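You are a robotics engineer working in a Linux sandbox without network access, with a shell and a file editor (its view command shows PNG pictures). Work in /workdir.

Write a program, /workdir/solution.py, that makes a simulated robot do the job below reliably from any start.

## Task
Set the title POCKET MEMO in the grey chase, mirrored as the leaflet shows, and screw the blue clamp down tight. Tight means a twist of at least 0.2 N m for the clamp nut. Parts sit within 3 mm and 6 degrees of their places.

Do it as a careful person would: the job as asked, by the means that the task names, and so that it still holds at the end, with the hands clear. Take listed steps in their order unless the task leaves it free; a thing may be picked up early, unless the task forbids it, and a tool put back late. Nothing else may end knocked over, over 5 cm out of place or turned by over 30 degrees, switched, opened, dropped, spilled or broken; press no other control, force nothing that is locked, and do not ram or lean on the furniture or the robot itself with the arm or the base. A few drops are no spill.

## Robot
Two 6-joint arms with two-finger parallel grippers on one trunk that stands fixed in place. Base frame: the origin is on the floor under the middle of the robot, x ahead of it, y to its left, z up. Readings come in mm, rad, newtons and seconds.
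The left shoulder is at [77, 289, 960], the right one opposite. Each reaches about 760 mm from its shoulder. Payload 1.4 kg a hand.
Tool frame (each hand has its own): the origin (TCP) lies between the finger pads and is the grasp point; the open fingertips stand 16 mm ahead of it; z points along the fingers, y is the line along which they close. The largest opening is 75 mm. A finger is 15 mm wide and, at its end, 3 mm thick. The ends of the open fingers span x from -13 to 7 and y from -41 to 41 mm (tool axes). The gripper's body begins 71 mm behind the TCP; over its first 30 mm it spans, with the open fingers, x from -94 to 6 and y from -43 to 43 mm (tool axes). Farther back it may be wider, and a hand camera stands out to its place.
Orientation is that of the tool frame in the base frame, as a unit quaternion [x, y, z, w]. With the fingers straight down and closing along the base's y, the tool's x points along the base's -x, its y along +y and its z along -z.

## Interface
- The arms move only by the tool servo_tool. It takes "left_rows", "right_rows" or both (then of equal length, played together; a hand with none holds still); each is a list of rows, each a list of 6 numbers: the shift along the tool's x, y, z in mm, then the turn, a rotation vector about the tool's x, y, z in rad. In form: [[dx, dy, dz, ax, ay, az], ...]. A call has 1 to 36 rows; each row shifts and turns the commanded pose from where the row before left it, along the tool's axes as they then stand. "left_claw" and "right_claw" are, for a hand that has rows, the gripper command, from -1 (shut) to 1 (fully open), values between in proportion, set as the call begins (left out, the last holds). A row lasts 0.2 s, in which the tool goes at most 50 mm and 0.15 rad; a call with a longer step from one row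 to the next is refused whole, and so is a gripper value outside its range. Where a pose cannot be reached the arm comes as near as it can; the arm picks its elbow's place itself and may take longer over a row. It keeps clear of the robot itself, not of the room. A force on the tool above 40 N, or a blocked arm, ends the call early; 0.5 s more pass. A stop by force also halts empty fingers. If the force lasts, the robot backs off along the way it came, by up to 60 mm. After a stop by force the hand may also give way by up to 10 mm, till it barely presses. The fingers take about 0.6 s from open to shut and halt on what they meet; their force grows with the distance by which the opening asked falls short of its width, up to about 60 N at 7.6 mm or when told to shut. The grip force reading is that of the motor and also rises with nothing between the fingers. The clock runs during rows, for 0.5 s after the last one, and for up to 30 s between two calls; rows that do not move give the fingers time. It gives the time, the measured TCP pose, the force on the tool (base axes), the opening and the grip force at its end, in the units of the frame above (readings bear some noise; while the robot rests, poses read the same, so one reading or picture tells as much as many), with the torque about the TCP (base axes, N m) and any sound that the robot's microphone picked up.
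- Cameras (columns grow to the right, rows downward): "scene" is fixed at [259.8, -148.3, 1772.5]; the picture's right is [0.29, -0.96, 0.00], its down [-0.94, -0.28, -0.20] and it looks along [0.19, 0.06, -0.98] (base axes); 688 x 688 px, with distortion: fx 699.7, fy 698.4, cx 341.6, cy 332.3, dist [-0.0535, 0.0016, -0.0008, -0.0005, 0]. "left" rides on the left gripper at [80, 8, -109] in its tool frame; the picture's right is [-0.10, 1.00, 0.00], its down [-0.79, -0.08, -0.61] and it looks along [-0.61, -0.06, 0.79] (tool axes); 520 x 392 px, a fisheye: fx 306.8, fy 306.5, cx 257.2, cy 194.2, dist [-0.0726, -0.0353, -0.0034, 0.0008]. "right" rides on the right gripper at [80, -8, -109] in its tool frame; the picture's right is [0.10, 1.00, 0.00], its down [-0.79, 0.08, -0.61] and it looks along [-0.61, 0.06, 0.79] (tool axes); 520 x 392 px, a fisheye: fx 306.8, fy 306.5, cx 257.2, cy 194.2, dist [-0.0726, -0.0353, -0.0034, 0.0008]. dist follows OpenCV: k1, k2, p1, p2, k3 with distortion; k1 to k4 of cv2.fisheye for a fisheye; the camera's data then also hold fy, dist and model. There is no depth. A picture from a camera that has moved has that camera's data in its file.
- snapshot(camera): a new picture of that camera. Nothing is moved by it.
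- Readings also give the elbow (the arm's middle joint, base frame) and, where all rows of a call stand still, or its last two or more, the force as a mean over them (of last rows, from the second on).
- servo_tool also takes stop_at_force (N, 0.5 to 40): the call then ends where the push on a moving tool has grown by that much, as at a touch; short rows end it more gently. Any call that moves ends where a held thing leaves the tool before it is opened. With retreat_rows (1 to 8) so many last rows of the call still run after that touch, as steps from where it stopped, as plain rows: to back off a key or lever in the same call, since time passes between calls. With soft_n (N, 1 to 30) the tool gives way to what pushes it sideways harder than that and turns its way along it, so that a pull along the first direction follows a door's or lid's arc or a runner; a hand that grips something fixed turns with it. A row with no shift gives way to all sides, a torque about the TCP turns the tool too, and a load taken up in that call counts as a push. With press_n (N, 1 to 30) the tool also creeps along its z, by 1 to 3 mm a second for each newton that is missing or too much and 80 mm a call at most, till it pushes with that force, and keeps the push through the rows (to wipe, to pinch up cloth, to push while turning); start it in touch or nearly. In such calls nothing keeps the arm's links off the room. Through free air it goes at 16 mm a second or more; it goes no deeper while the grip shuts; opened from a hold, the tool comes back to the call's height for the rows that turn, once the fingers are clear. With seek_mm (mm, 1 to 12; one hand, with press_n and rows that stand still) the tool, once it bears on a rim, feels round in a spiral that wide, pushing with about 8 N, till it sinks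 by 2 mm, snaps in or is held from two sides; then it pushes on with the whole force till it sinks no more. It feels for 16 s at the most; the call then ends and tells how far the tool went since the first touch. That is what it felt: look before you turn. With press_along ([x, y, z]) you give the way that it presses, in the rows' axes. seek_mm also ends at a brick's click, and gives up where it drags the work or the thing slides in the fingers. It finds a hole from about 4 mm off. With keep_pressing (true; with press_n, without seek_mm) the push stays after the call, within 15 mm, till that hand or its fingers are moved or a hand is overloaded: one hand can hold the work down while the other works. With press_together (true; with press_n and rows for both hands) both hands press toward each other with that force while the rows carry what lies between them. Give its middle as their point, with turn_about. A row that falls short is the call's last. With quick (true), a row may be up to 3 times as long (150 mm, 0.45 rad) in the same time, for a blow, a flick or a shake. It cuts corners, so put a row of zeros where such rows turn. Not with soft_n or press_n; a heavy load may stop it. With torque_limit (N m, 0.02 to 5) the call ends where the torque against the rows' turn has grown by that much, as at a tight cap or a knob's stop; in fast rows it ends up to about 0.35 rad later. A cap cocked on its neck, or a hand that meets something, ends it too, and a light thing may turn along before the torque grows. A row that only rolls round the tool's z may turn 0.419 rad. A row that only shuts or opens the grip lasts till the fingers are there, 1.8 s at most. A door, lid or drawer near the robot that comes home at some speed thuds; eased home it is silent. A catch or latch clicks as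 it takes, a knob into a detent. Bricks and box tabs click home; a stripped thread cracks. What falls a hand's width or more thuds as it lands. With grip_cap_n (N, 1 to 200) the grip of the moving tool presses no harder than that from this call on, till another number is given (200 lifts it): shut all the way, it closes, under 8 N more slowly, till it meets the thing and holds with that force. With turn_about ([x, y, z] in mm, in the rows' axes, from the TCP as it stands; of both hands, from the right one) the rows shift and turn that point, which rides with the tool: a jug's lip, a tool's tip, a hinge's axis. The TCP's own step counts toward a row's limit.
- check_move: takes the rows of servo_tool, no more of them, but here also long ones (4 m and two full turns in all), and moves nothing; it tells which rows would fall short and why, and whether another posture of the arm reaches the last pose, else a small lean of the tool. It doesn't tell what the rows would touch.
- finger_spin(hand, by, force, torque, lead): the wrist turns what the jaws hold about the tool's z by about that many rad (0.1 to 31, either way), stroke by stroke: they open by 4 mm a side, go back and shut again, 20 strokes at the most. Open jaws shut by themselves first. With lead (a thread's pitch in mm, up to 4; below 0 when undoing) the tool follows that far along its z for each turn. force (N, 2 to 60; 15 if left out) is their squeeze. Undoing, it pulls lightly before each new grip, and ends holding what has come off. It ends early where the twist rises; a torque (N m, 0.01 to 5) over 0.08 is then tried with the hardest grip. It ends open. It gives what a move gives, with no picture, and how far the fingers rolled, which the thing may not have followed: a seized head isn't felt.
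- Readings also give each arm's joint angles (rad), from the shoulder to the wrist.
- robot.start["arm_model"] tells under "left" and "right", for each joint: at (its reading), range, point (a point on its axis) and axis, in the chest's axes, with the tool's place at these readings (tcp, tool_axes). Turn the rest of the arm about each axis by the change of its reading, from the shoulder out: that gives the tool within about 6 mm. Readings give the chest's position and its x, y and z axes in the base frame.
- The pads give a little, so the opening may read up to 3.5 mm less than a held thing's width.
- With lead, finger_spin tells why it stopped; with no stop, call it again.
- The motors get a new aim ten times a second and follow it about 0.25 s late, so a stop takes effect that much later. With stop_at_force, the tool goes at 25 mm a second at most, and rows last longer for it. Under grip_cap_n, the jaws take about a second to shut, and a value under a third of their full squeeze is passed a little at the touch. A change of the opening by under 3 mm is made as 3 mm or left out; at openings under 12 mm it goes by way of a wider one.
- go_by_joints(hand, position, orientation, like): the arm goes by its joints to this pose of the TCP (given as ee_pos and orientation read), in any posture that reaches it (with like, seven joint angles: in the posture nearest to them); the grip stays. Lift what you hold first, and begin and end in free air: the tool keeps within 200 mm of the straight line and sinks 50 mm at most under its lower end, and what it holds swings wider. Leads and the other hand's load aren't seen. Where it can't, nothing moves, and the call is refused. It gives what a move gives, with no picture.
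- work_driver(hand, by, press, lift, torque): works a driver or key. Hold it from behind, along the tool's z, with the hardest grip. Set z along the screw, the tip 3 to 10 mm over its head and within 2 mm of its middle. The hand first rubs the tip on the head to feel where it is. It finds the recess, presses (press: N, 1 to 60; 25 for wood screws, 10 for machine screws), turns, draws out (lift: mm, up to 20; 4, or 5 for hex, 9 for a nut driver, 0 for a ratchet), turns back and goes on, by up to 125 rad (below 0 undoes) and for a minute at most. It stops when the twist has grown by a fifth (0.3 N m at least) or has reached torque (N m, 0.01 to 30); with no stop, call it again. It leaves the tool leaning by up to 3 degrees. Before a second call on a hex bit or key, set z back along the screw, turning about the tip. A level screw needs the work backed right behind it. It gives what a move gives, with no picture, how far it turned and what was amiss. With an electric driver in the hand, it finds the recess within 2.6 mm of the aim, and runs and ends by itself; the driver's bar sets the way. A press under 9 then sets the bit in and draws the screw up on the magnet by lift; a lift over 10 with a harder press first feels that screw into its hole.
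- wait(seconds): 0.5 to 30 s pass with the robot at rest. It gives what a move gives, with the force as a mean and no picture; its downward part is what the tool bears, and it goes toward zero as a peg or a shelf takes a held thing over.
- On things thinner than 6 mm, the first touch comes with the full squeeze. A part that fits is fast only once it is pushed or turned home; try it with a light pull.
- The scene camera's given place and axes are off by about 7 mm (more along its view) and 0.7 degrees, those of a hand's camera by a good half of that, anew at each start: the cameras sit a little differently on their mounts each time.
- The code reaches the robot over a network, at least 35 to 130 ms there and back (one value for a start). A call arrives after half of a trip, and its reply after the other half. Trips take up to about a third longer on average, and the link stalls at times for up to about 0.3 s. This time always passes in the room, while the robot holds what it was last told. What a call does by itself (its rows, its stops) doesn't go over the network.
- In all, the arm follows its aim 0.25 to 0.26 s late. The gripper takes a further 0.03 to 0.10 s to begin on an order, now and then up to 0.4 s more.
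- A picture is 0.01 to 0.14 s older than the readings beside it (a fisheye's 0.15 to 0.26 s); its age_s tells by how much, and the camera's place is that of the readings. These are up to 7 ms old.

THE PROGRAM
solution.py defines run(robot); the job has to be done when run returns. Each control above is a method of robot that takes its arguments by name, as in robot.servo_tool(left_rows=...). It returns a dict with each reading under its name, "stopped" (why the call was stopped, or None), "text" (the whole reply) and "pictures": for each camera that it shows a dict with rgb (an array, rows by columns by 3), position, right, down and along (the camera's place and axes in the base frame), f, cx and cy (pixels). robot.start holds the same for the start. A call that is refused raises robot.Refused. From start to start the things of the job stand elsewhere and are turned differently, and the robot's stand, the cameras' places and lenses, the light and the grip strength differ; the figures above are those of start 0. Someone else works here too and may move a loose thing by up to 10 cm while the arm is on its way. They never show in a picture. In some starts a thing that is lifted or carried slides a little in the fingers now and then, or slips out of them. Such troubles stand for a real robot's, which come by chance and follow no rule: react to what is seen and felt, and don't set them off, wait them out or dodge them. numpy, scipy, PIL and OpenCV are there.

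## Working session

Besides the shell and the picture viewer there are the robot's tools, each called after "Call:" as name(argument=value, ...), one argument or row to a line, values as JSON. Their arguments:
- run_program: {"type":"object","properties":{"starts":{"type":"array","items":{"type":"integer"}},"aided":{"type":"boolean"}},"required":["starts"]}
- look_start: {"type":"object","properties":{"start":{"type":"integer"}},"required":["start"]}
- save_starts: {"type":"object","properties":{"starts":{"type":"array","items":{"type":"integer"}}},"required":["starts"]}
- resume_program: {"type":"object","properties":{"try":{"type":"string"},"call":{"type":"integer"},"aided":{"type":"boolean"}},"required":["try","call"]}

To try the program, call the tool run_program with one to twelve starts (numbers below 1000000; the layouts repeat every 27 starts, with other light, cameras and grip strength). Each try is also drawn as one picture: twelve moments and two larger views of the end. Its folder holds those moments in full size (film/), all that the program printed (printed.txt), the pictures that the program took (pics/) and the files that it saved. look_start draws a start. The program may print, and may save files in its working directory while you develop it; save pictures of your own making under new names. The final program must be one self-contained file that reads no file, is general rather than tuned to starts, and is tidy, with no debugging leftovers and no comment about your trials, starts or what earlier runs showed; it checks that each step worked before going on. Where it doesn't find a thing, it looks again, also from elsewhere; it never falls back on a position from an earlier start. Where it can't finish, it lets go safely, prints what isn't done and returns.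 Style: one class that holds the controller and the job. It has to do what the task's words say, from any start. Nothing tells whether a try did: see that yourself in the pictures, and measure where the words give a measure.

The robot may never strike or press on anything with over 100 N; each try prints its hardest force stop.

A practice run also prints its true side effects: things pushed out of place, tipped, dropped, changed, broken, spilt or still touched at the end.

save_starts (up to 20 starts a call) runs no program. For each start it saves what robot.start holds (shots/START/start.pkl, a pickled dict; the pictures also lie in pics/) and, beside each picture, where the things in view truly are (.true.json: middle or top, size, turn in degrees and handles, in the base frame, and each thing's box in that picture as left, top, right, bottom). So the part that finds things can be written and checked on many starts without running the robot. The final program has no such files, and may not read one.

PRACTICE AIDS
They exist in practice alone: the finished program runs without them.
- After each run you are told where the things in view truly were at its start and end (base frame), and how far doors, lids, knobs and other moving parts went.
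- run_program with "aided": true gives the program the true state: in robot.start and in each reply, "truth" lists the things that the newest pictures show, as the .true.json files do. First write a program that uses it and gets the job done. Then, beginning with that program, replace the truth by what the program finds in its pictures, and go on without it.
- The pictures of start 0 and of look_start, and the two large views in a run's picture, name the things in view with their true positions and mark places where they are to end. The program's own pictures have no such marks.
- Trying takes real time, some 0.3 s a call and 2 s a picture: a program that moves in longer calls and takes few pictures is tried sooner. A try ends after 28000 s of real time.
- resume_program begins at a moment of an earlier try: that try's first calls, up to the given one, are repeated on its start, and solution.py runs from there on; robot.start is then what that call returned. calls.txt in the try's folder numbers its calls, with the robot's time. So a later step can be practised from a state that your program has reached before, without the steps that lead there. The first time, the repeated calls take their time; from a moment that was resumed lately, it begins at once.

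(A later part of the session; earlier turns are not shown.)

```bash
cd /workdir/dev; cat build.sh; cat p3.py p4.py
```

```text
#!/bin/bash
# build.sh [extra.py] : development build; build.sh final : the clean program
cd /workdir/dev
if [ "$1" = final ]; then cat p0.py p1.py p2.py p3.py p4.py p5.py > ../solution.py; else cat p0.py p1.py p2.py p3.py p4.py p5.py tail.py $1 > ../solution.py; fi
python3 -m py_compile ../solution.py && wc -l ../solution.py


# ---------------------------------------------------------------- mapping the table

WOOD, GREY, BLUE = np.array([[.39, -.14], [.17, .18], [-.13, .57]])    # hues as against the table's
PALE = np.array([.34, .94])    # away from both table and wood: brass lies below zero, steel above
LEAFLET_RISE = 2.5


def hue(rgb):
    """Red and blue against green, whatever the brightness."""
    logs = np.log(np.float32(rgb) + 10)
    return logs[..., ::2] - logs[..., 1:2]


def table_hue(views):
    hues = []
    for view in views:
        picture, detail = (image[::6, ::6] for image in from_above(view, TABLE))
        hues.append(hue(picture)[(detail > .7) & (picture[..., 1] < 245)])
    hues = np.concatenate(hues)
    return np.median(hues[hues[:, 0] <= np.median(hues[:, 0])], 0)


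def overview(views):
    """The table from above: its hues, how much yellower or bluer than table and boards it is, and what was seen."""
    sums, weights = np.zeros((2,) + CELLS + (2,)), np.full((2,) + CELLS + (1,), 1e-9)
    for view in views:
        for i, (height, power) in enumerate(((4, 6), (12, 2))):
            picture, detail = from_above(view, TABLE + height)
            weight = detail[..., None] ** power * np.where(picture[..., 1:2] < 250, 1, .05)
            sums[i] += (hue(picture) - view.arm.green) * weight
            weights[i] += weight
    hues, raised = np.float32(sums / weights)
    return cv2.GaussianBlur(hues, (0, 0), 1), np.float32(raised @ PALE), weights[0, ..., 0] > .2 ** 6


def disc(radius):
    return cv2.getStructuringElement(cv2.MORPH_ELLIPSE, (2 * radius + 1,) * 2)


def footprint(pose, box, margin=0):
    """Mask of the map's cells under a box."""
    points = carry(pose, corners(np.add(box, [[-margin], [margin]])))[:, :2] - CORNER
    return cv2.fillConvexPoly(np.zeros(CELLS, np.uint8), cv2.convexHull(np.int32(points[:, ::-1] * 16)), 1, shift=4) > 0


def covered(things, margin):
    return np.any([footprint(thing.pose, SHAPES[thing.kind].bounds, margin) for thing in things], 0)


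def rectangles(mask, size, count, period=pi):
    """Where rectangles of this size best fill the mask and stand free of it."""
    small = cv2.resize(np.float32(mask), None, fx=.5, fy=.5, interpolation=cv2.INTER_AREA)
    yaws, scores = np.arange(0, period, radians(2)), []
    for yaw in yaws:
        beyond = (abs(grid(span(130, 2), span(130, 2)) @ about(Z, yaw)[:2, :2]) - np.divide(size, 2)).max(-1)
        inner, ring = np.clip(.5 - beyond / 2, 0, 1), np.clip(np.minimum(beyond, 10 - beyond) / 2 + .5, 0, 1)
        scores.append(cv2.filter2D(small, -1, np.float32(inner / inner.sum() - ring / ring.sum())))
    best, yaw = np.max(scores, 0), yaws[np.argmax(scores, 0)]
    return [frame(about(Z, yaw[tuple(cell)]), [*(CORNER + 2 * cell + .5), TABLE]) for cell in peaks(best, 61, .5, count)]


def chart(hues, seen, boards, parts):
    """What stays on the table: the level that things stand on, the height to clear, and where it is bare."""
    level, height, known = BOARD * covered(boards, -1), np.zeros(CELLS), covered(boards, 4) | covered(parts, 10)
    for board in boards:
        for box in BOARDS:
            height[footprint(board.pose, box)] = box[1, 2]
    green = (norm(hues, axis=2) < .17) & seen
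    table = np.zeros(CELLS, np.uint8)
    cv2.fillConvexPoly(table, cv2.convexHull(cv2.findNonZero(cv2.morphologyEx(np.uint8(green), cv2.MORPH_OPEN, disc(20)))), 1)
    foreign = cv2.morphologyEx(np.uint8(~green & ~known & seen), cv2.MORPH_OPEN, np.ones((25, 25))) & table
    for contour in cv2.findContours(cv2.dilate(foreign, disc(6)), cv2.RETR_EXTERNAL, cv2.CHAIN_APPROX_SIMPLE)[0]:
        foreign |= cv2.erode(cv2.fillConvexPoly(0 * foreign, cv2.convexHull(contour), 1), disc(6)) & ~known
    depth = cv2.distanceTransform(foreign, cv2.DIST_L2, 5)
    height = np.maximum(height, foreign * np.clip(depth * 2, 19, 50))
    count, labels, boxes, _ = cv2.connectedComponentsWithStats(foreign)
    for label in range(1, count):
        if boxes[label, cv2.CC_STAT_TOP] > CELLS[0] * .7 and boxes[label, cv2.CC_STAT_WIDTH] > 250:
            behind = np.maximum.accumulate(labels == label, 0)
            height[behind] = np.cumsum(behind, 0)[behind] * LEAFLET_RISE
    bare = cv2.morphologyEx(np.uint8(green | known), cv2.MORPH_CLOSE, disc(22)) & table & (height == 0)
    return Record(level=level, height=height, bare=bare > 0, open=cv2.dilate(table & ~foreign, disc(4)) > 0)


def lookup(image, points):
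    """A map's values under points, the last row standing for all that lies beyond."""
    cells = np.clip(np.rint(points[..., :2] - CORNER), 0, np.subtract(CELLS, 1)).astype(int)
    return image[cells[..., 0], cells[..., 1]]


# ---------------------------------------------------------------- finding the parts

RESTS = rot(pi / 2 * np.array([0 * X, X, Y]))    # a block upright, on its front, on its side
STOCK = dict(P=1, O=2, C=1, K=1, E=2, T=1, M=2, R=1, F=1, spacer=2, nut=1)
ROLLS = about(Z, pi / 2 * np.arange(4))


def in_sight(views, point, count):
    """The nearest views that show the point and what is round it."""
    near = point + 9 * np.vstack([np.eye(3), -np.eye(3)])
    showing = [view for view in views if clear(view, project(view, near)).all()]
    return sorted(showing, key=lambda view: norm(view.pose[:3, 3] - point))[:count]


def search(views, kind, pose, reach, turn, others=(), heights=(0,)):
    """Finds a part that stands within reach of this pose and is turned by up to turn."""
    model = SHAPES[kind]
    size = norm(model.high[:2])
    turns = span(turn, min(radians(10), 2.4 / size))
    shifts = grid(span(reach, 1.2), span(reach, 1.2), heights).reshape(-1, 3)
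    support, count = sweep(views, kind, pose, turns, shifts, others, 1 + len(model.points) // 200)
    turn, shift = np.unravel_index((support / np.sqrt(count + 20)).argmax(), support.shape)
    fit = refine(views, kind, nudged(pose, np.r_[shifts[shift], 0, 0, turns[turn]]), loose(2, 1, .7, 4), others)
    if kind != 'chase':
        return fit
    steps = span(reach + 3, .4)    # the long rails say nothing of the place along them; the ends do
    shifts = np.outer(steps + (inv(fit.pose) @ pose)[0, 3], fit.pose[:3, 0])
    merit = (sweep(views, 'ends', fit.pose, [0], shifts, others)[0] + 2) * np.exp(-(steps / reach / 2) ** 2)
    return refine(views, kind, shifted(fit.pose, shifts[merit.argmax()]), loose(1, 1, .7, 1), others)


def levels_near(ground, place):
    """The heights above the table at which something may rest about here."""
    return np.unique(lookup(ground.level, place[:2] + grid(span(10, 10), span(10, 10))))


def search_ground(views, kind, R, place, ground, reach, turn, others=()):
    """The same for a part that rests in this attitude on the table or on a board."""
    levels = levels_near(ground, place)
    pose = frame(R, [*place, TABLE + abs(R[2]) @ SHAPES[kind].high])
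    return search(in_sight(views, pose[:3, 3] + Z * levels[0], 5), kind, pose, reach, turn, others, levels)


def facing(view, pose, point, normal):
    """How many pixels fall on a mm of a face, across the way that it is foreshortened."""
    eye = carry(inv(pose), view.pose[:3, 3]) - point
    return view.focal[0] * (eye @ normal) / (eye @ eye)


def read_face(views, pose):
    """Scores for each letter and quarter turn on the top end of a block at this pose, and how well that end shows."""
    scores, total = np.zeros((len(GLYPHS), 4)), 0
    offsets = grid(span(1.4, .7), span(1.4, .7), [TYPE_HEIGHT / 2]).reshape(-1, 1, 3)
    for view in views:
        detail, pixels = facing(view, pose, Z * TYPE_HEIGHT / 2, Z), project(view, BANK.points + offsets, pose)
        if detail > .35 and clear(view, pixels).mean() > .9:
            samples = np.float32(sample(view.rgb, pixels)[..., 0])
            middle = samples[:, norm(BANK.points, axis=1) < 5.2]
            match = glyph_match(samples)[0].max(0) * min(np.median(middle.std(1) / middle.mean(1)) / .13, 1)
            scores += detail ** 2 * ndimage.maximum_filter1d(match, 3, mode='wrap')[:, ::len(BANK.yaws) // 4]
            total += detail ** 2
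    return scores / (total + .15), total


def name_block(views, fit, others=()):
    """Tells a block's letter from its ends and fits it again as that letter; an end that is plain is its foot."""
    ends = [fit.pose, fit.pose @ frame(about(X, pi), -RELIEF * Z)]
    scores, shown = map(np.array, zip(*[read_face(views, end) for end in ends]))
    end, letter, roll = np.unravel_index(scores.argmax(), scores.shape)
    if scores.max() < .52:
        return Record(**{**vars(fit), 'kind': 'block', 'pose': ends[(shown * (.3 - scores.max((1, 2)))).argmin()]})
    letter = list(GLYPHS)[letter]
    fits = [refine(views, letter, ends[end] @ frame(ROLLS[roll]), loose(2, 2, .7, 4), others)
            for roll in ((0, 1) if letter == 'O' else (roll,))]
    return max(fits, key=lambda fit: fit.score)


def nick_depth(view, pose, side):
    """How much darker than beside it the line is where this side of a block may have its nick."""
    points = grid(span(4, 1), [side * DEPTH / 2], NICK + span(3.5, .5))[:, 0]
    profile = np.log(sample(view.rgb, project(view, points, pose))[..., 0].mean(0) + 10)
    return (np.minimum(profile[:-8], profile[8:]) - profile[4:-4]).max()


def find_boards(views, hues):
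    places = rectangles(norm(hues - WOOD, axis=2) < norm(hues, axis=2) * .8, (158, 158), 2, pi / 2)
    return [max((search(in_sight(views, place[:3, 3], 7), 'board', place @ frame(R), 4, radians(3)) for R in ROLLS[:2]),
                key=lambda fit: fit.score) for place in places]


def find_chase(views, hues):
    fits = [search(in_sight(views, place[:3, 3], 4), 'chase', place @ frame(R, RAIL * Z), 5, radians(3))
            for place in rectangles(norm(hues - GREY, axis=2) < .12, CHASE[0, 1, :2] * 2, 2) for R in ROLLS[::2]]
    return max(fits, key=lambda fit: fit.score, default=None)


def find_clamp(views, hues, ground):
    blue = cv2.GaussianBlur(np.float32(norm(hues - BLUE, axis=2) < .25), (0, 0), 25)
    fits = [search_ground(views, 'clamp', np.eye(3), CORNER + cell, ground, 16, pi) for cell in peaks(blue, 81, .15, 3)]
    return max(fits, key=lambda fit: fit.score, default=None)


def paleness(fit):
    """How pale the part's top looks in each view of a fit."""
    R, half = fit.pose[:3, :3], SHAPES[fit.kind].high
    upward = np.round(R[2]) * half
    points = upward + grid(*[(-.6, 0, .6)] * 3).reshape(-1, 3) * (half - abs(upward))
    hues = [hue(sample(mark.view.rgb, project(mark.view, points, fit.pose))) - mark.view.arm.green for mark in fit.marks]
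    return np.reshape(hues, (-1, 2)) @ PALE


def specks(image):
    """What stands out of an image and is short in every direction."""
    image = cv2.GaussianBlur(image, (0, 0), 2)
    ends = np.rint(about(Z, np.arange(12) * pi / 12)[:, :2, 0] * 27).astype(int)
    lines = [cv2.line(np.zeros((55, 55), np.uint8), 27 - end, 27 + end, 1) for end in ends]
    return cv2.GaussianBlur(image - np.max([cv2.morphologyEx(image, cv2.MORPH_OPEN, line) for line in lines], 0), (0, 0), 3)


def find_pieces(views, odd, ground, known):
    """The blocks, spacers and the nut, wherever the colour tells of one, the likeliest first."""
    brass, steel = (specks(sign * odd) * (ground.open & ~covered(known, 4)) for sign in (-1, 1))
    found = []
    for cell in peaks(brass, 13, .04, 22):
        fits = [search_ground(views, 'block', R, CORNER + cell, ground, 8, pi / 2, known) for R in RESTS]
        fits = [name_block(in_sight(views, fit.pose[:3, 3], 5), fit, known) for fit in fits]
        for fit in fits + [search_ground(views, 'nut', np.eye(3), CORNER + cell, ground, 10, 0, known)]:
            fit.score += .2 * (fit.kind in GLYPHS) + min(lookup(brass, fit.pose[:3, 3]), .2)
            found.append(fit)
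    for cell in peaks(steel, 13, .02, 10):
        for fit in (search_ground(views, 'spacer', R, CORNER + cell, ground, 11, pi / 2, known) for R in RESTS):
            if fit.marks:
                fit.score += .6 * np.mean(abs(paleness(fit) - .16) < .1) - .4 + 2 * min(lookup(steel, fit.pose[:3, 3]), .08)
                found.append(fit)
    return sorted(found, key=lambda fit: -fit.score)


def take_stock(fits, there):
    """The likeliest fits that agree with the parts that the job has, beside those that are there."""
    things = list(there)
    for fit in sorted(fits, key=lambda fit: max(abs(fit.pose[1, 3]) - 450, 0) / 250 - fit.score):
        kinds = [thing.kind for thing in things] + [fit.kind]
        type_count = sum(kind in GLYPHS or kind == 'block' for kind in kinds)
        if (fit.score > (.4 if fit.kind == 'nut' else .52) and kinds.count(fit.kind) <= STOCK.get(fit.kind, 12)
                and type_count <= 12 and all(apart(fit.pose, thing.pose) > 13 for thing in things[len(there):])):
            things.append(part(fit))
    return things


def part(fit):
    return Record(kind=fit.kind, pose=fit.pose, seat=None, nick=0, known=False)


# ---------------------------------------------------------------- planning grips

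MARGINS = (1, 3, 6, 10)                 # sideways room that a hand may be left
PITCHES = radians([-39, 45])            # beyond these the hand's body or camera meets the table
HOVER = 38.                             # how far above its goal a hand stops to look
HANDLES = dict(clamp=CLAMP[0], chase=np.array([[-3.4, -6.35, 0], [19.4, 6.35, RAIL]]))


def handle(kind):
    """The box by which a part is gripped."""
    return HANDLES.get(kind, SHAPES[kind].bounds)


def twins(thing):
    """The turns that leave a part as it is."""
    flips = rot(pi * np.array([0 * Z, Z, X, Y]))
    if thing.kind == 'nut':
        return frame((about(Z, radians(np.arange(0, 360, 15)))[:, None] @ flips[::2]).reshape(-1, 3, 3))
    return frame(flips[:4 if thing.kind == 'spacer' else 2 if thing.kind == 'O' and abs(thing.nick) < 1 else 1])


def levelled(pose):
    """The pose laid on its nearest face."""
    R = pose[..., :3, :3]
    axis = abs(R[..., 2:, :]).argmax(-1)[..., None]
    up = np.take_along_axis(R * np.sign(R[..., 2:, :]), axis, -1)[..., 0]
    turn = np.cross(up, Z)
    return nudged(pose, np.concatenate([0 * turn, turn / np.sinc(np.arccos(np.minimum(up[..., 2:], 1)) / pi)], -1))


def relief(ground, things):
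    """The heights to clear, widened by each of the margins."""
    height = np.float32(ground.height)
    for thing in things:
        for box in SHAPES[thing.kind].boxes if thing.kind in HANDLES else [handle(thing.kind)]:
            np.maximum(height, carry(thing.pose, corners(box))[:, 2].max() - TABLE, out=height, where=footprint(thing.pose, box))
    return np.stack([cv2.dilate(height, disc(margin)) for margin in MARGINS], -1) + TABLE


def hand_points(opening, width):
    """Points on the hand's outside, and on the way that its fingers close."""
    points = []
    for z in (16, 11, 5, -3, -13, -22, -31, -41, -51, -61, -70):
        (flat, thick, _), (flare, _, _) = ([np.interp(-z, -side[:, 2], column) for column in side.T]
                                           for side in (FINGER[::2], FINGER[1::2]))
        across = [width / 2, opening / 2, opening / 2 + thick]
        points.append(grid(np.linspace(flare, flat, int((flat - flare) / 8) + 2), np.r_[across, np.negative(across)], [z]))
    points += [grid(np.arange(-96, 10, 8), span(48, 8), [-69]), grid([-97], span(48, 8), [-85, -101, -130]),
               grid([64, 80, 97], span(24, 8), [-92, -109, -126])]
    return np.vstack([part.reshape(-1, 3) for part in points])


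def room(heights, poses, points):
    """For each pose of these points, how many of the margins they keep."""
    points = carry(poses, points)
    return (points[..., 2:] > lookup(heights, points) + 1).all(-2).sum(-1)


def reach(arm, poses):
    """The leeway that the arm has at the poses and above them."""
    return np.minimum(leeway(solve(arm, poses)), leeway(solve(arm, shifted(poses, HOVER * Z))))


def unease(leeways, rooms):
    """The cost of working near the joints' limits or near other things."""
    return np.where(leeways > .03, .1 / np.maximum(leeways, .03), np.inf) + np.array([np.inf, 3, 1, .3, 0])[rooms]


def grip_pose(kind, pose, yaw, pitch, depth, ahead=0.):
    """The tool's pose that has the fingertips this deep below the top of the part's handle."""
    box, R = handle(kind), tool_axes(yaw, pitch)
    place = carry(pose, box.mean(0) + 2.5 * Z * (abs(pose[2, 2]) < .7)) - R[..., 2] * 11 - (R[..., 0].T * ahead).T
    place[..., 2] = extent(kind, pose)[1] - depth - (R[..., 2, :] @ (FINGER[:2] * (1, 0, 1)).T).min(-1)
    return frame(R, place)


def setting_grip(kind):
    """The tool's pose on a part for setting it: over its hole, or above the rails and just behind its leading face."""
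    width, _, height = np.ptp(SHAPES[kind].bounds, axis=0)
    if kind == 'clamp':
        return shifted(grip_pose(kind, np.eye(4), pi, 0, height + .5), X * (HOLE[0] - CLAMP[0, :, 0].mean()))
    if kind == 'nut':
        return grip_pose(kind, np.eye(4), pi, 0, height - 3)
    return grip_pose(kind, np.eye(4), pi, 0, height - RAIL - .7, max(9 - width / 2, 1))


def setting_width(kind):
    return np.ptp(SHAPES[kind].boxes[-1, :, 1]) if kind == 'clamp' else np.ptp(SHAPES[kind].bounds[:, 1])


def setting_grips(arm, thing, poses, heights):
    """For each upright pose of a part, its best grip for setting and the cost of that."""
    width, poses = setting_width(thing.kind), poses[:, None] @ twins(thing)
    tools = levelled(poses) @ setting_grip(thing.kind)
    leeways = np.where(poses[..., 2, 2] > .985, reach(arm, tools), 0)
    rooms = np.zeros(leeways.shape, int)
    rooms[leeways > .03] = room(heights, shifted(tools[leeways > .03], 3 * Z * (thing.kind == 'clamp')), hand_points(width + 16, width))
    costs = unease(leeways, rooms)
    best = np.arange(len(poses)), costs.argmin(1)
    return tools[best], costs[best]


def grips(arm, thing, heights):
    """The best way for the arm to take the part from each side, with the pitch that would then right it."""
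    found, box, upright = [], handle(thing.kind), twins(thing)
    sides = [(pose, 1) for pose in thing.pose @ upright if pose[2, 2] > 0] if thing.kind == 'nut' else [
        (max(thing.pose @ upright, key=lambda pose: pose[2, 2]), axis) for axis in range(3)]
    for pose, axis in sides:
        if abs(pose[2, axis]) > (.1 if thing.kind == 'nut' else .3) or (thing.kind == 'chase' and axis != 1):
            continue
        width, height = np.ptp(box[:, axis]), abs(pose[2, :3]) @ np.ptp(box, axis=0)
        for closing in [pose[:3, axis]] if thing.kind == 'nut' else [pose[:3, axis], -pose[:3, axis]]:
            yaw = heading(np.cross(closing, Z))
            twists = [0] if thing.kind in ('nut', 'chase') else [0, -12, 12, -24, 24]
            twist, pitch, depth, ahead = grid(radians(twists), np.linspace(*PITCHES, 15),
                                              np.linspace(min(height - 2.5, 13), 6.5, 3), [0, -3, 3]).reshape(-1, 4).T
            tools = grip_pose(thing.kind, pose, yaw + twist, pitch, depth, ahead)
            leeways, costs, openings = reach(arm, tools), np.full(len(tools), np.inf), np.zeros(len(tools))
            near = np.flatnonzero(leeways > .03)
            for extra in (13,) if thing.kind == 'chase' else (22, 15, 9):
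                cost = unease(leeways[near], room(heights, tools[near], hand_points(width + extra, width))) + (22 - extra) / 8
                openings[near[cost < costs[near]]] = width + extra
                costs[near] = np.minimum(costs[near], cost)
            costs += pitch ** 2 + 20 * twist ** 2 + 15 / depth + abs(ahead) / 3
            ends = [pose, pose @ upright[2]] if thing.kind == 'spacer' and pose[2, 2] < .7 else [pose]
            rightings = [-np.arctan2(closing @ np.cross(end[:3, 2], Z), end[2, 2]) for end in ends if axis != 2]
            rightings = [turn for one in rightings for turn in ((pi / 2, -pi / 2) if abs(one) > 2.4 else (one,))]
            for righting in rightings + [0] * int(pose[2, 2] < .7):
                left = abs(np.clip(pitch + righting, *PITCHES) - pitch - righting)
                total = costs + np.where(left < radians(13), 30 * left ** 2, np.inf)
                best = total.argmin()
                if np.isfinite(total[best]):
                    square = grip_pose(thing.kind, pose, yaw, pitch[best], depth[best], ahead[best])
                    found.append(Record(arm=arm, tool=tools[best], opening=openings[best], width=width, cost=total[best],
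                                        carried=inv(square) @ thing.pose, pitch=np.clip(pitch[best] + righting, *PITCHES)))
    return sorted(found, key=lambda grip: grip.cost)


def free_spots(kind, ground, heights, keep_out, near, count):
    """Roomy places on the bare table, the nearest first."""
    free = ground.bare & ~keep_out & (heights[..., 0] <= TABLE)
    gap = cv2.distanceTransform(np.uint8(np.pad(free[1:], ((1, 0), (0, 0)))), cv2.DIST_L2, 5)
    spots = grid(np.arange(240, 640, 28), span(448, 28), [TABLE]).reshape(-1, 3)
    spots = spots[lookup(gap, spots) > norm(SHAPES[kind].high) + 14]
    costs = norm(spots[:, :2] - near, axis=1) / 100 + 60 / lookup(gap, spots)
    return spots[np.argsort(costs)[:count]], np.sort(costs)[:count]


def set_down(grip, thing, spots, heights, setter):
    """The best place to put a part that is held so: ready for the setter's grip, or else as near to that as may be."""
    places, place_costs = (np.repeat(values, 15, 0) for values in spots)
    yaws = heading(places - SHOULDER[grip.arm.hand]) + np.tile(np.linspace(-2.1, 2.1, 15), len(spots[0]))
    tools = frame(tool_axes(yaws, grip.pitch))
    poses = tools @ grip.carried
    shifts = places - poses[:, :3, 3]
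    shifts[:, 2] = TABLE - extent(thing.kind, poses[0])[0]
    tools, poses = shifted(tools, shifts), levelled(shifted(poses, shifts))
    leeways = reach(grip.arm, tools)
    near = np.flatnonzero(leeways > .06)
    if not len(near):
        return None
    tools, poses = tools[near], poses[near]
    rooms = room(heights, tools, hand_points(grip.width + 12, grip.width))
    costs = place_costs[near] + unease(leeways[near], rooms) + 15 * ((poses[0] @ twins(thing))[:, 2, 2].max() < .7)
    costs += np.minimum(2 * setting_grips(setter, thing, poses, heights)[1], 9)
    best = costs.argmin()
    return Record(tool=tools[best], pose=poses[best], cost=costs[best]) if np.isfinite(costs[best]) else None


# ---------------------------------------------------------------- planning the chase's place

def seats():
    """The parts with their poses in the chase, in the leaflet's order."""
    for y, row in ((SLOT, 'POCKET'), (-SLOT, ['spacer', *'MEMO', 'spacer'])):
        for kind, end in zip(row, WALL - np.cumsum([WIDTH[kind] for kind in row])):
            yield kind, frame(p=(end + WIDTH[kind] / 2, y, SHAPES[kind].high[2]))
    yield 'clamp', frame(p=(STUD[0] - HOLE[0], 0, SHAPES['clamp'].high[2]))
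    yield 'nut', frame(p=(*STUD[:2], np.ptp(CLAMP[1, :, 2]) + NUT_HEIGHT / 2))


def awkwardness(arm, poses):
    """How ill the arm works at a chase that lies so; it does best with the end wall facing its shoulder."""
    out = poses[..., :3, 3] - SHOULDER[arm.hand]
    askew = wrapped(heading(-poses[..., :3, 0]) - heading(out))
    return (askew / .35) ** 2 + (np.maximum(abs(norm(out[..., :2], axis=-1) - 345) - 25, 0) / 20) ** 2


def sites(arms, ground, pieces):
    """Places for the chase on the bare table, each with its cost and the pieces that stand in the way."""
    body = grid(span(95, 9.5), span(48, 9.6), [0]).reshape(-1, 3)
    for arm in arms:
        for swing, out, askew in grid(radians(np.arange(-25, 66, 5)), np.arange(310, 391, 20), span(1.5, .25)).reshape(-1, 3):
            swing *= -SIDE[arm.hand]
            place = SHOULDER[arm.hand] + about(Z, swing) @ (out, 0, 0)
            pose = frame(about(Z, swing + askew + pi), [*place[:2], TABLE + RAIL])
            if lookup(ground.bare, carry(pose, body)).all():
                blockers = [piece for piece in pieces if (abs(carry(inv(pose), piece.pose[:3, 3])[:2])
                                                          < CHASE[0, 1, :2] + norm(SHAPES[piece.kind].high[:2]) + 14).all()]
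                yield Record(pose=pose, blockers=blockers, cost=awkwardness(arm, pose) + 1.5 * len(blockers))


def haul(grip, chase, site, heights):
    """The tool's poses that carry the chase to the site clear of all, and how high that is; None if none do."""
    step = between(chase.pose, site.pose)
    body = grid(span(90, 9), span(43, 8.6), [0]).reshape(-1, 3)
    for turn in (step[5], step[5] - np.sign(step[5]) * 2 * pi):
        poses = nudged(levelled(chase.pose), np.linspace(0, 1, 25)[:, None] * np.r_[step[:2], 0, 0, 0, turn])
        lift = lookup(heights[..., -1], carry(poses, body)).max() - TABLE + 20
        tools = poses @ inv(levelled(chase.pose)) @ grip.tool
        if min(leeway(solve(grip.arm, shifted(tools, lift * Z))).min(), reach(grip.arm, tools[-1])) > .05:
            return Record(tools=tools, lift=lift, cost=lift / 20 + norm(step[:2]) / 150 + abs(turn) / 3)
    return None
```

```bash
cd /workdir/dev; sed -n 1,330p p5.py
```

```text
# ---------------------------------------------------------------- the controller and the job

WEIGHT = dict(chase=13.5, clamp=.8, nut=.4, spacer=.2)    # N; a letter weighs as the nut does
HOLES = dict(clamp=np.array([HOLE[0], 0, CLAMP[1, 0, 2]]), nut=-Z * NUT_HEIGHT / 2)
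MOUTH = -9.            # where a block's leading face comes down: beside the outer rail, short of the middle one
OUTER_LOOKS = ((-8, 570, 860, 25, 0), (-8, 520, 860, 15, 0), (-8, 450, 860, 5, 0), (-8, 380, 880, -5, 0),
               (-8, 270, 880, -10, 0), (0, 400, 860, 0, -85))    # swing, reach, height, pitch and roll
INNER_LOOKS = ((40, 270, 880, -10, 0), (38, 380, 880, -5, 0), (35, 450, 860, 5, 0), (32, 520, 860, 15, 0),
               (27, 570, 860, 25, 0), (20, 480, 850, 0, 85))
PARK, DRAWN_IN = (-25, 300, 900, 0, 0), (0, 330, 900, 0, 0)


def posture(hand, swing, out, height, pitch, roll):
    """The joints for a tool this far out, with swing and roll counted inward, in degrees."""
    swing, roll = -SIDE[hand] * radians([swing, roll])
    place = SHOULDER[hand] + about(Z, swing) @ (out, 0, 0)
    return inverse(hand, frame(tool_axes(swing + roll, radians(pitch)), [*place[:2], height]))


def eased(count):
    return (1 - np.cos(pi * np.arange(1, count + 1) / count)) / 2


def paced(hand, waypoints, pace):
    """Joints for each row of a smooth move through the waypoints, at up to pace mm a row."""
    fine = np.vstack([np.linspace(a, b, 20, endpoint=False) for a, b in zip(waypoints, waypoints[1:])] + [waypoints[-1]])
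    steps = between(forward(hand, fine[:-1]), forward(hand, fine[1:]))
    rows = np.r_[0, np.cumsum(np.maximum(norm(steps[:, :3], axis=1) / pace, norm(steps[:, 3:], axis=1) / .0031 / pace))]
    speeds = np.minimum.reduce([np.arange(1, int(rows[-1]) + 4), np.arange(int(rows[-1]) + 3, 0, -1), np.full(int(rows[-1]) + 3, 3)])
    return np.stack([np.interp(np.cumsum(speeds) / speeds.sum() * rows[-1], rows, joint) for joint in fine.T], 1)


def require(condition, trouble):
    if not condition:
        raise RuntimeError(trouble)


class Typesetter:
    """Drives the two soft arms by what their cameras see, and does the job with them."""

    def __init__(self, robot):
        self.robot = robot
        self.arms = [Record(hand=hand, errors=0 * ERRORS, learnt=0 * ERRORS, doubt=ERRORS, green=None, q=None,
                            play=0 * PLAY, leads=np.outer([-1, 1], FRICTION + PLAY), load=0., held=None) for hand in SIDE]
        self.things, self.chase, self.ground, self.setter, self.surveys = [], None, None, None, 0
        self.note(robot.start)
        for arm in self.arms:
            arm.command, arm.parked = arm.q, False
            arm.mount = arm.given = inv(forward(arm.hand, arm.q)) @ self.camera_pose(robot.start['pictures'][arm.hand])

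    # ------------------------------------------------------------ moving

    def note(self, reply):
        for arm in self.arms:
            R = Rotation.from_quat(reply[arm.hand + '_orientation']).as_matrix()
            q = inverse(arm.hand, frame(R, reply[arm.hand + '_ee_pos']))
            if arm.q is not None:
                arm.play = np.clip(arm.play + q - arm.q, -PLAY, PLAY)
            arm.q, arm.opening = q, reply[arm.hand + '_grip_width']

    def call(self, name, **arguments):
        reply = getattr(self.robot, name)(**arguments)
        self.note(reply)
        return reply

    def tool(self, arm):
        return true_tool(arm.hand, arm.q - arm.play, arm.errors)

    def resync(self):
        """Makes the commanded poses known again after a stop, by sending the arms to where they are."""
        for arm in sorted(self.arms, key=lambda arm: arm.load):
            arm.load *= arm.opening > 3
            arm.command = np.clip(arm.q + self.sag(arm, arm.q) * arm.load, LOWEST, HIGHEST)
            pose = forward(arm.hand, arm.command)
            self.call('go_by_joints', hand=arm.hand, position=pose[:3, 3].tolist(),
                      orientation=Rotation.from_matrix(pose[:3, :3]).as_quat().tolist())

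    def sag(self, arm, q):
        """How far each newton in the hand pulls the joints off their command."""
        return jacobian(arm.hand, q)[2] / STIFFNESS

    def commands(self, arm, path, loads=None):
        """The commands that draw the joints along the path against their friction and the load."""
        path = np.vstack([arm.q - arm.play, path])
        loads = np.r_[arm.load, np.full(len(path) - 1, arm.load) if loads is None else loads]
        sags = [self.sag(arm, q) * load if load else 0 for q, load in zip(path, loads)]
        lead, commands = np.clip((arm.command - path[0] - sags[0]) / drag(path[0]), *arm.leads), []
        for i, q in enumerate(path):
            ahead = path[i:] - path[max(i - 1, 0)]
            way = ahead[(abs(ahead) > 1.2e-3).argmax(0), range(6)]
            lead = np.where(abs(way) > 1.2e-3, np.where(way > 0, arm.leads[1], arm.leads[0]), lead)
            commands.append(q + lead * drag(q) + sags[i])
        arm.load = loads[-1]
        return np.clip(commands + LAG * np.diff(path, axis=0, append=path[-1:]), LOWEST, HIGHEST)

    def play(self, plans, opening=None, **manner):
        """Runs the arms' commands together, a row each; a row that is too long is split."""
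        count = max(len(commands) for _, commands in plans)
        table = np.stack([np.vstack([arm.command, commands] + [commands[-1]] * (count - len(commands)))
                          for arm, commands in plans], 1)
        while True:
            poses = np.stack([forward(arm.hand, table[:, i]) for i, (arm, _) in enumerate(plans)], 1)
            rows = between(np.eye(4), inv(poses[:-1]) @ poses[1:])
            long = np.flatnonzero(((norm(rows[..., :3], axis=2) > 49) | (norm(rows[..., 3:], axis=2) > .148)).any(1))
            if not len(long):
                break
            table = np.insert(table, long + 1, (table[long] + table[long + 1]) / 2, 0)
        for start in range(0, len(rows), 36):
            orders = {arm.hand + '_rows': rows[start:start + 36, i].tolist() for i, (arm, _) in enumerate(plans)}
            if opening is not None:
                orders.update({arm.hand + '_claw': min(opening / 37.5 - 1, 1) for arm, _ in plans})
            reply = self.call('servo_tool', **orders, **manner)
            for i, (arm, _) in enumerate(plans):
                arm.command = table[min(start + 36, len(rows)), i]
            if reply['stopped'] or any(abs(arm.command - arm.q).max() > .3 + arm.load / 40 for arm, _ in plans):
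                self.resync()
                require(manner and reply['stopped'], reply['stopped'] or 'an arm has not followed its way')
                break
        return reply

    def set_fingers(self, arm, opening):
        self.play([(arm, [arm.command])], opening)

    def glide(self, arm, *goals, pace=9., free=True):
        """Moves the tool in straight lines; a move through free air shows how far the joints trail."""
        before, poses = arm.q, []
        for start, goal in zip((self.tool(arm),) + goals, goals):
            step = between(start, goal)
            poses += list(nudged(start, eased(int(max(norm(step[:3]) / pace, norm(step[3:]) / .07)) + 2)[:, None] * step))
        path = solve(arm, np.array(poses))
        require(leeway(path[-1]) > min(leeway(before), 0) - .03, 'a place is out of reach')
        self.play([(arm, self.commands(arm, np.vstack([path, path[-1]])))])
        if free and not arm.load:
            for joint in np.flatnonzero(abs(path[-1] - path[len(path) // 2]) > 4e-3):
                way = int(path[-1, joint] > path[len(path) // 2, joint])
                trail = ((arm.command - arm.q + arm.play) / drag(arm.q))[joint] * (2 * way - 1)
                if (arm.q - before)[joint] * (2 * way - 1) > 0:
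                    arm.leads[way, joint] += .25 * (np.clip(trail, 0, 2.5 * FRICTION[joint]) * (2 * way - 1) - arm.leads[way, joint])

    def lift(self, arm, height, **manner):
        self.glide(arm, shifted(self.tool(arm), height * Z), **manner)

    def weigh(self, arm, load):
        """Takes a load up or lets it down, staying in place."""
        loads = np.linspace(arm.load, load, int(abs(load - arm.load) / 2.5) + 2)[1:]
        self.play([(arm, self.commands(arm, np.tile(arm.q - arm.play, (len(loads), 1)), loads))])

    def route(self, arm, goal):
        """Waypoints to the goal's joints, drawn in and up as far as the things between require."""
        ends = np.array([arm.q - arm.play, goal])
        drawn = np.where([1, 0, 0, 0, 0, 1], ends, posture(arm.hand, *DRAWN_IN))
        if self.ground is None:
            return ends
        heights, points = self.heights(arm.held), hand_points(arm.opening + 10, 0)
        if arm.held:
            points = np.vstack([points, carry(arm.carried, SHAPES[arm.held.kind].points)])
        for share in (0, .2, .4, .7, 1):
            waypoints = np.vstack([ends[0], ends + share * (drawn - ends), ends[1]])
            poses = true_tool(arm.hand, paced(arm.hand, waypoints, 10), arm.errors)
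            away = np.minimum(*(norm(between(poses[end], poses) * (1, 1, 1, 90, 90, 90), axis=1) for end in (0, -1)))
            if (room(heights, shifted(poses, -np.minimum(away / 3, 12)[:, None] * Z), points) >= np.clip(away / 8 - 1, 0, 3.5)).all():
                break
        return waypoints

    def swing(self, goals, opening=None):
        """Sends arms to new joints at speed."""
        self.play([(arm, self.commands(arm, paced(arm.hand, self.route(arm, q), 40))) for arm, q in goals], opening)
        for arm, _ in goals:
            arm.parked = False

    def park(self, arms):
        arms = [arm for arm in arms if not arm.parked]
        if arms:
            self.swing([(arm, posture(arm.hand, *PARK)) for arm in arms])
        for arm in arms:
            arm.parked = True

    def travel(self, arm, goal, opening=None):
        self.park([other for other in self.arms if other is not arm])
        q = solve(arm, goal)
        require(leeway(q) > -.03, 'a place is out of reach')
        self.swing([(arm, q)], opening)

    # ------------------------------------------------------------ seeing

    @staticmethod
    def camera_pose(picture):
        axes = np.array([picture['right'], picture['down'], picture['along']]).T
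        return frame(Rotation.from_matrix(axes).as_matrix(), picture['position'])

    def rest(self):
        """Waits until the arms stand still, as a picture is older than the readings."""
        for _ in range(5):
            before = [self.tool(arm) for arm in self.arms]
            self.call('wait', seconds=.5)
            if max(norm(between(pose, self.tool(arm))[:3]) for pose, arm in zip(before, self.arms)) < 1:
                break

    def snap(self, arm):
        picture = self.robot.snapshot(camera=arm.hand)['pictures'][arm.hand]
        view = Record(arm=arm, rgb=picture['rgb'], tone=toned(picture['rgb']), field=None, slack=0 * SLACK,
                      focal=np.array([picture['f'], picture['fy']]), centre=np.array([picture['cx'], picture['cy']]),
                      dist=picture['dist'], q=inverse(arm.hand, self.camera_pose(picture) @ inv(arm.given)) - arm.play)
        self.develop(view)
        return view

    @staticmethod
    def develop(view):
        aim(view)
        view.tool = view.pose @ inv(view.arm.mount)
        view.free = free_pixels(view, view.tool, view.arm.opening, 3)

    def look(self, arm):
        self.rest()
        return self.snap(arm)

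    def heights(self, without=None):
        return relief(self.ground, [thing for thing in self.things if thing is not without])

    def survey(self):
        """Looks over the whole table with both hands, each time from other places, and finds all anew."""
        views, change = [], np.array([5, -22, 0, 0, 8]) * (0, 1, .5, 1.5)[self.surveys % 4]
        self.surveys += 1
        self.park(self.arms if self.ground else [])
        for looks in zip(OUTER_LOOKS + INNER_LOOKS, INNER_LOOKS + OUTER_LOOKS):
            self.swing([(arm, posture(arm.hand, *(look + change))) for arm, look in zip(self.arms, looks)], 75)
            self.rest()
            views += [self.snap(arm) for arm in self.arms]
        for arm in self.arms:
            own = [view for view in views if view.arm is arm]
            if arm.mount is arm.given:
                mount = fit_mount(own, arm.given)
                require(mount is not None, "the fingers can't be made out")
                arm.mount = mount
            for view in own:
                self.develop(view)
            arm.green = table_hue(own)
        letters = calibrate(views)
        if self.ground is None:
            require(len(letters) > 3, 'too few letters are in sight')
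            for arm in self.arms:
                arm.learnt, arm.doubt = arm.errors.copy(), ERRORS / 30
        self.find_all(views)

    def find_all(self, views):
        hues, odd, seen = overview(views)
        boards, chase = find_boards(views, hues), find_chase(views, hues)
        seated = [thing for thing in self.things if thing.seat is not None]
        if self.chase:
            again = search(in_sight(views, self.chase.pose[:3, 3], 4), 'chase', self.chase.pose, 8, radians(4), seated)
            chase = again if again.score > .3 and not (chase and chase.score > again.score + .1) else chase
        require(chase and chase.score > .3, 'the chase is not in sight')
        self.chase = part(chase)
        self.things = [self.chase] + seated
        self.move_seated()
        self.ground = chart(hues, seen, boards, self.things)
        if not any(thing.kind == 'clamp' for thing in seated):
            clamp = find_clamp(views, hues, self.ground)
            self.things += [part(clamp)] if clamp and clamp.score > .35 else []
            self.ground = chart(hues, seen, boards, self.things)
        self.things = take_stock(find_pieces(views, odd, self.ground, self.things), self.things)

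    def move_seated(self):
        for thing in self.things:
            if thing.seat is not None:
                thing.pose = self.chase.pose @ thing.seat

    def track(self, view, thing, reach=7, turn=radians(10)):
        """Finds a part again in a near view, about where it should be."""
        guess, others = thing.pose, around([other for other in self.things if other is not thing], thing.pose)
        if abs(guess[2, :3]).max() > .985:
            levels = [self.chase.pose[2, 3]] if thing.seat is not None else TABLE + levels_near(self.ground, guess[:3, 3])
            guess = rested(thing.kind, levelled(guess), levels)
        fit = search([view], thing.kind, guess, reach, turn * (thing.kind != 'nut'), others)
        require(fit.score > (.25 if thing is self.chase else .36) and fit.count > min(.25 * len(SHAPES[thing.kind].points), 100),
                f'the {thing.kind} is not where it was')
        thing.pose = fit.pose
        if thing is self.chase:
            self.move_seated()
        return fit

    def check_grip(self, view):
        """Sees how the part sits between the fingers."""
        arm, thing, axes = view.arm, view.arm.held, view.tool[:3, :3]
        require(abs(arm.opening - arm.width + 1.3) < 3, f'the {thing.kind} has slipped out of the fingers')
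        spread = np.kron(np.eye(2), axes) @ np.diag([1, .4, 1.5, *radians([.5, 2, .5])])
        guess = view.tool @ arm.carried
        shifts = grid(span(4, 1), span(1, 1), span(7, 1)).reshape(-1, 3)
        turns = span(radians(24), radians(4))
        support, count = sweep([view], thing.kind, guess, turns, shifts @ axes.T, axis=axes[:, 1])
        merit = support / (count + 10) - .002 * (shifts ** 2 @ (2, 1, .5)) - .5 * turns[:, None] ** 2
        turn, shift = np.unravel_index(merit.argmax(), merit.shape)
        fit = refine([view], thing.kind, nudged(guess, np.r_[axes @ shifts[shift], turns[turn] * axes[:, 1]]), spread)
        if fit.score > .35:
            arm.carried = inv(view.tool) @ fit.pose
        thing.pose = view.tool @ arm.carried
        return fit

    # ------------------------------------------------------------ taking and putting

    def take(self, grip, thing):
        """Comes down on a part, correcting by sight, and shuts the fingers on it."""
        arm, planned = grip.arm, thing.pose
        self.travel(arm, shifted(grip.tool, HOVER * Z), grip.opening)
        height, tolerance = HOVER, np.array([3, 5.5, 2.2] if thing.kind == 'clamp' else [1.6, 2.5, 1.8])
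        for _ in range(7):
            view = self.look(arm)
            self.track(view, thing, 9 if height else 4)
            change = between(planned, thing.pose) * (1, 1, 1, 0, 0, 1)
            goal = nudged(planned, change) @ inv(planned) @ grip.tool
            miss = between(view.tool, shifted(goal, height * Z))
            if not height:
                if (abs(miss[:3] @ goal[:3, :3]) < tolerance).all() and abs(miss[5]) < .05:
                    break
                require(miss[2] > -7, f'the fingers stand on something at the {thing.kind}')
                tolerance += .8
            height = 0 if norm(miss[:2]) < 4 and abs(miss[5]) < .1 else height
            self.glide(arm, shifted(goal, height * Z))
        else:
            require(False, f"the hand doesn't get to the {thing.kind}")
        arm.carried = inv(view.tool) @ goal @ grip.carried
        arm.carried[1, 3] = grip.carried[1, 3]
        arm.carried[:3, :3] = grip.carried[:3, :3]
        self.set_fingers(arm, 0)
        require(abs(arm.opening - grip.width + 1.3) < (5.5 if thing.kind == 'block' else 3.3),
                f'the fingers have missed the {thing.kind}')
        arm.held, arm.width = thing, arm.opening + 1.3
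```

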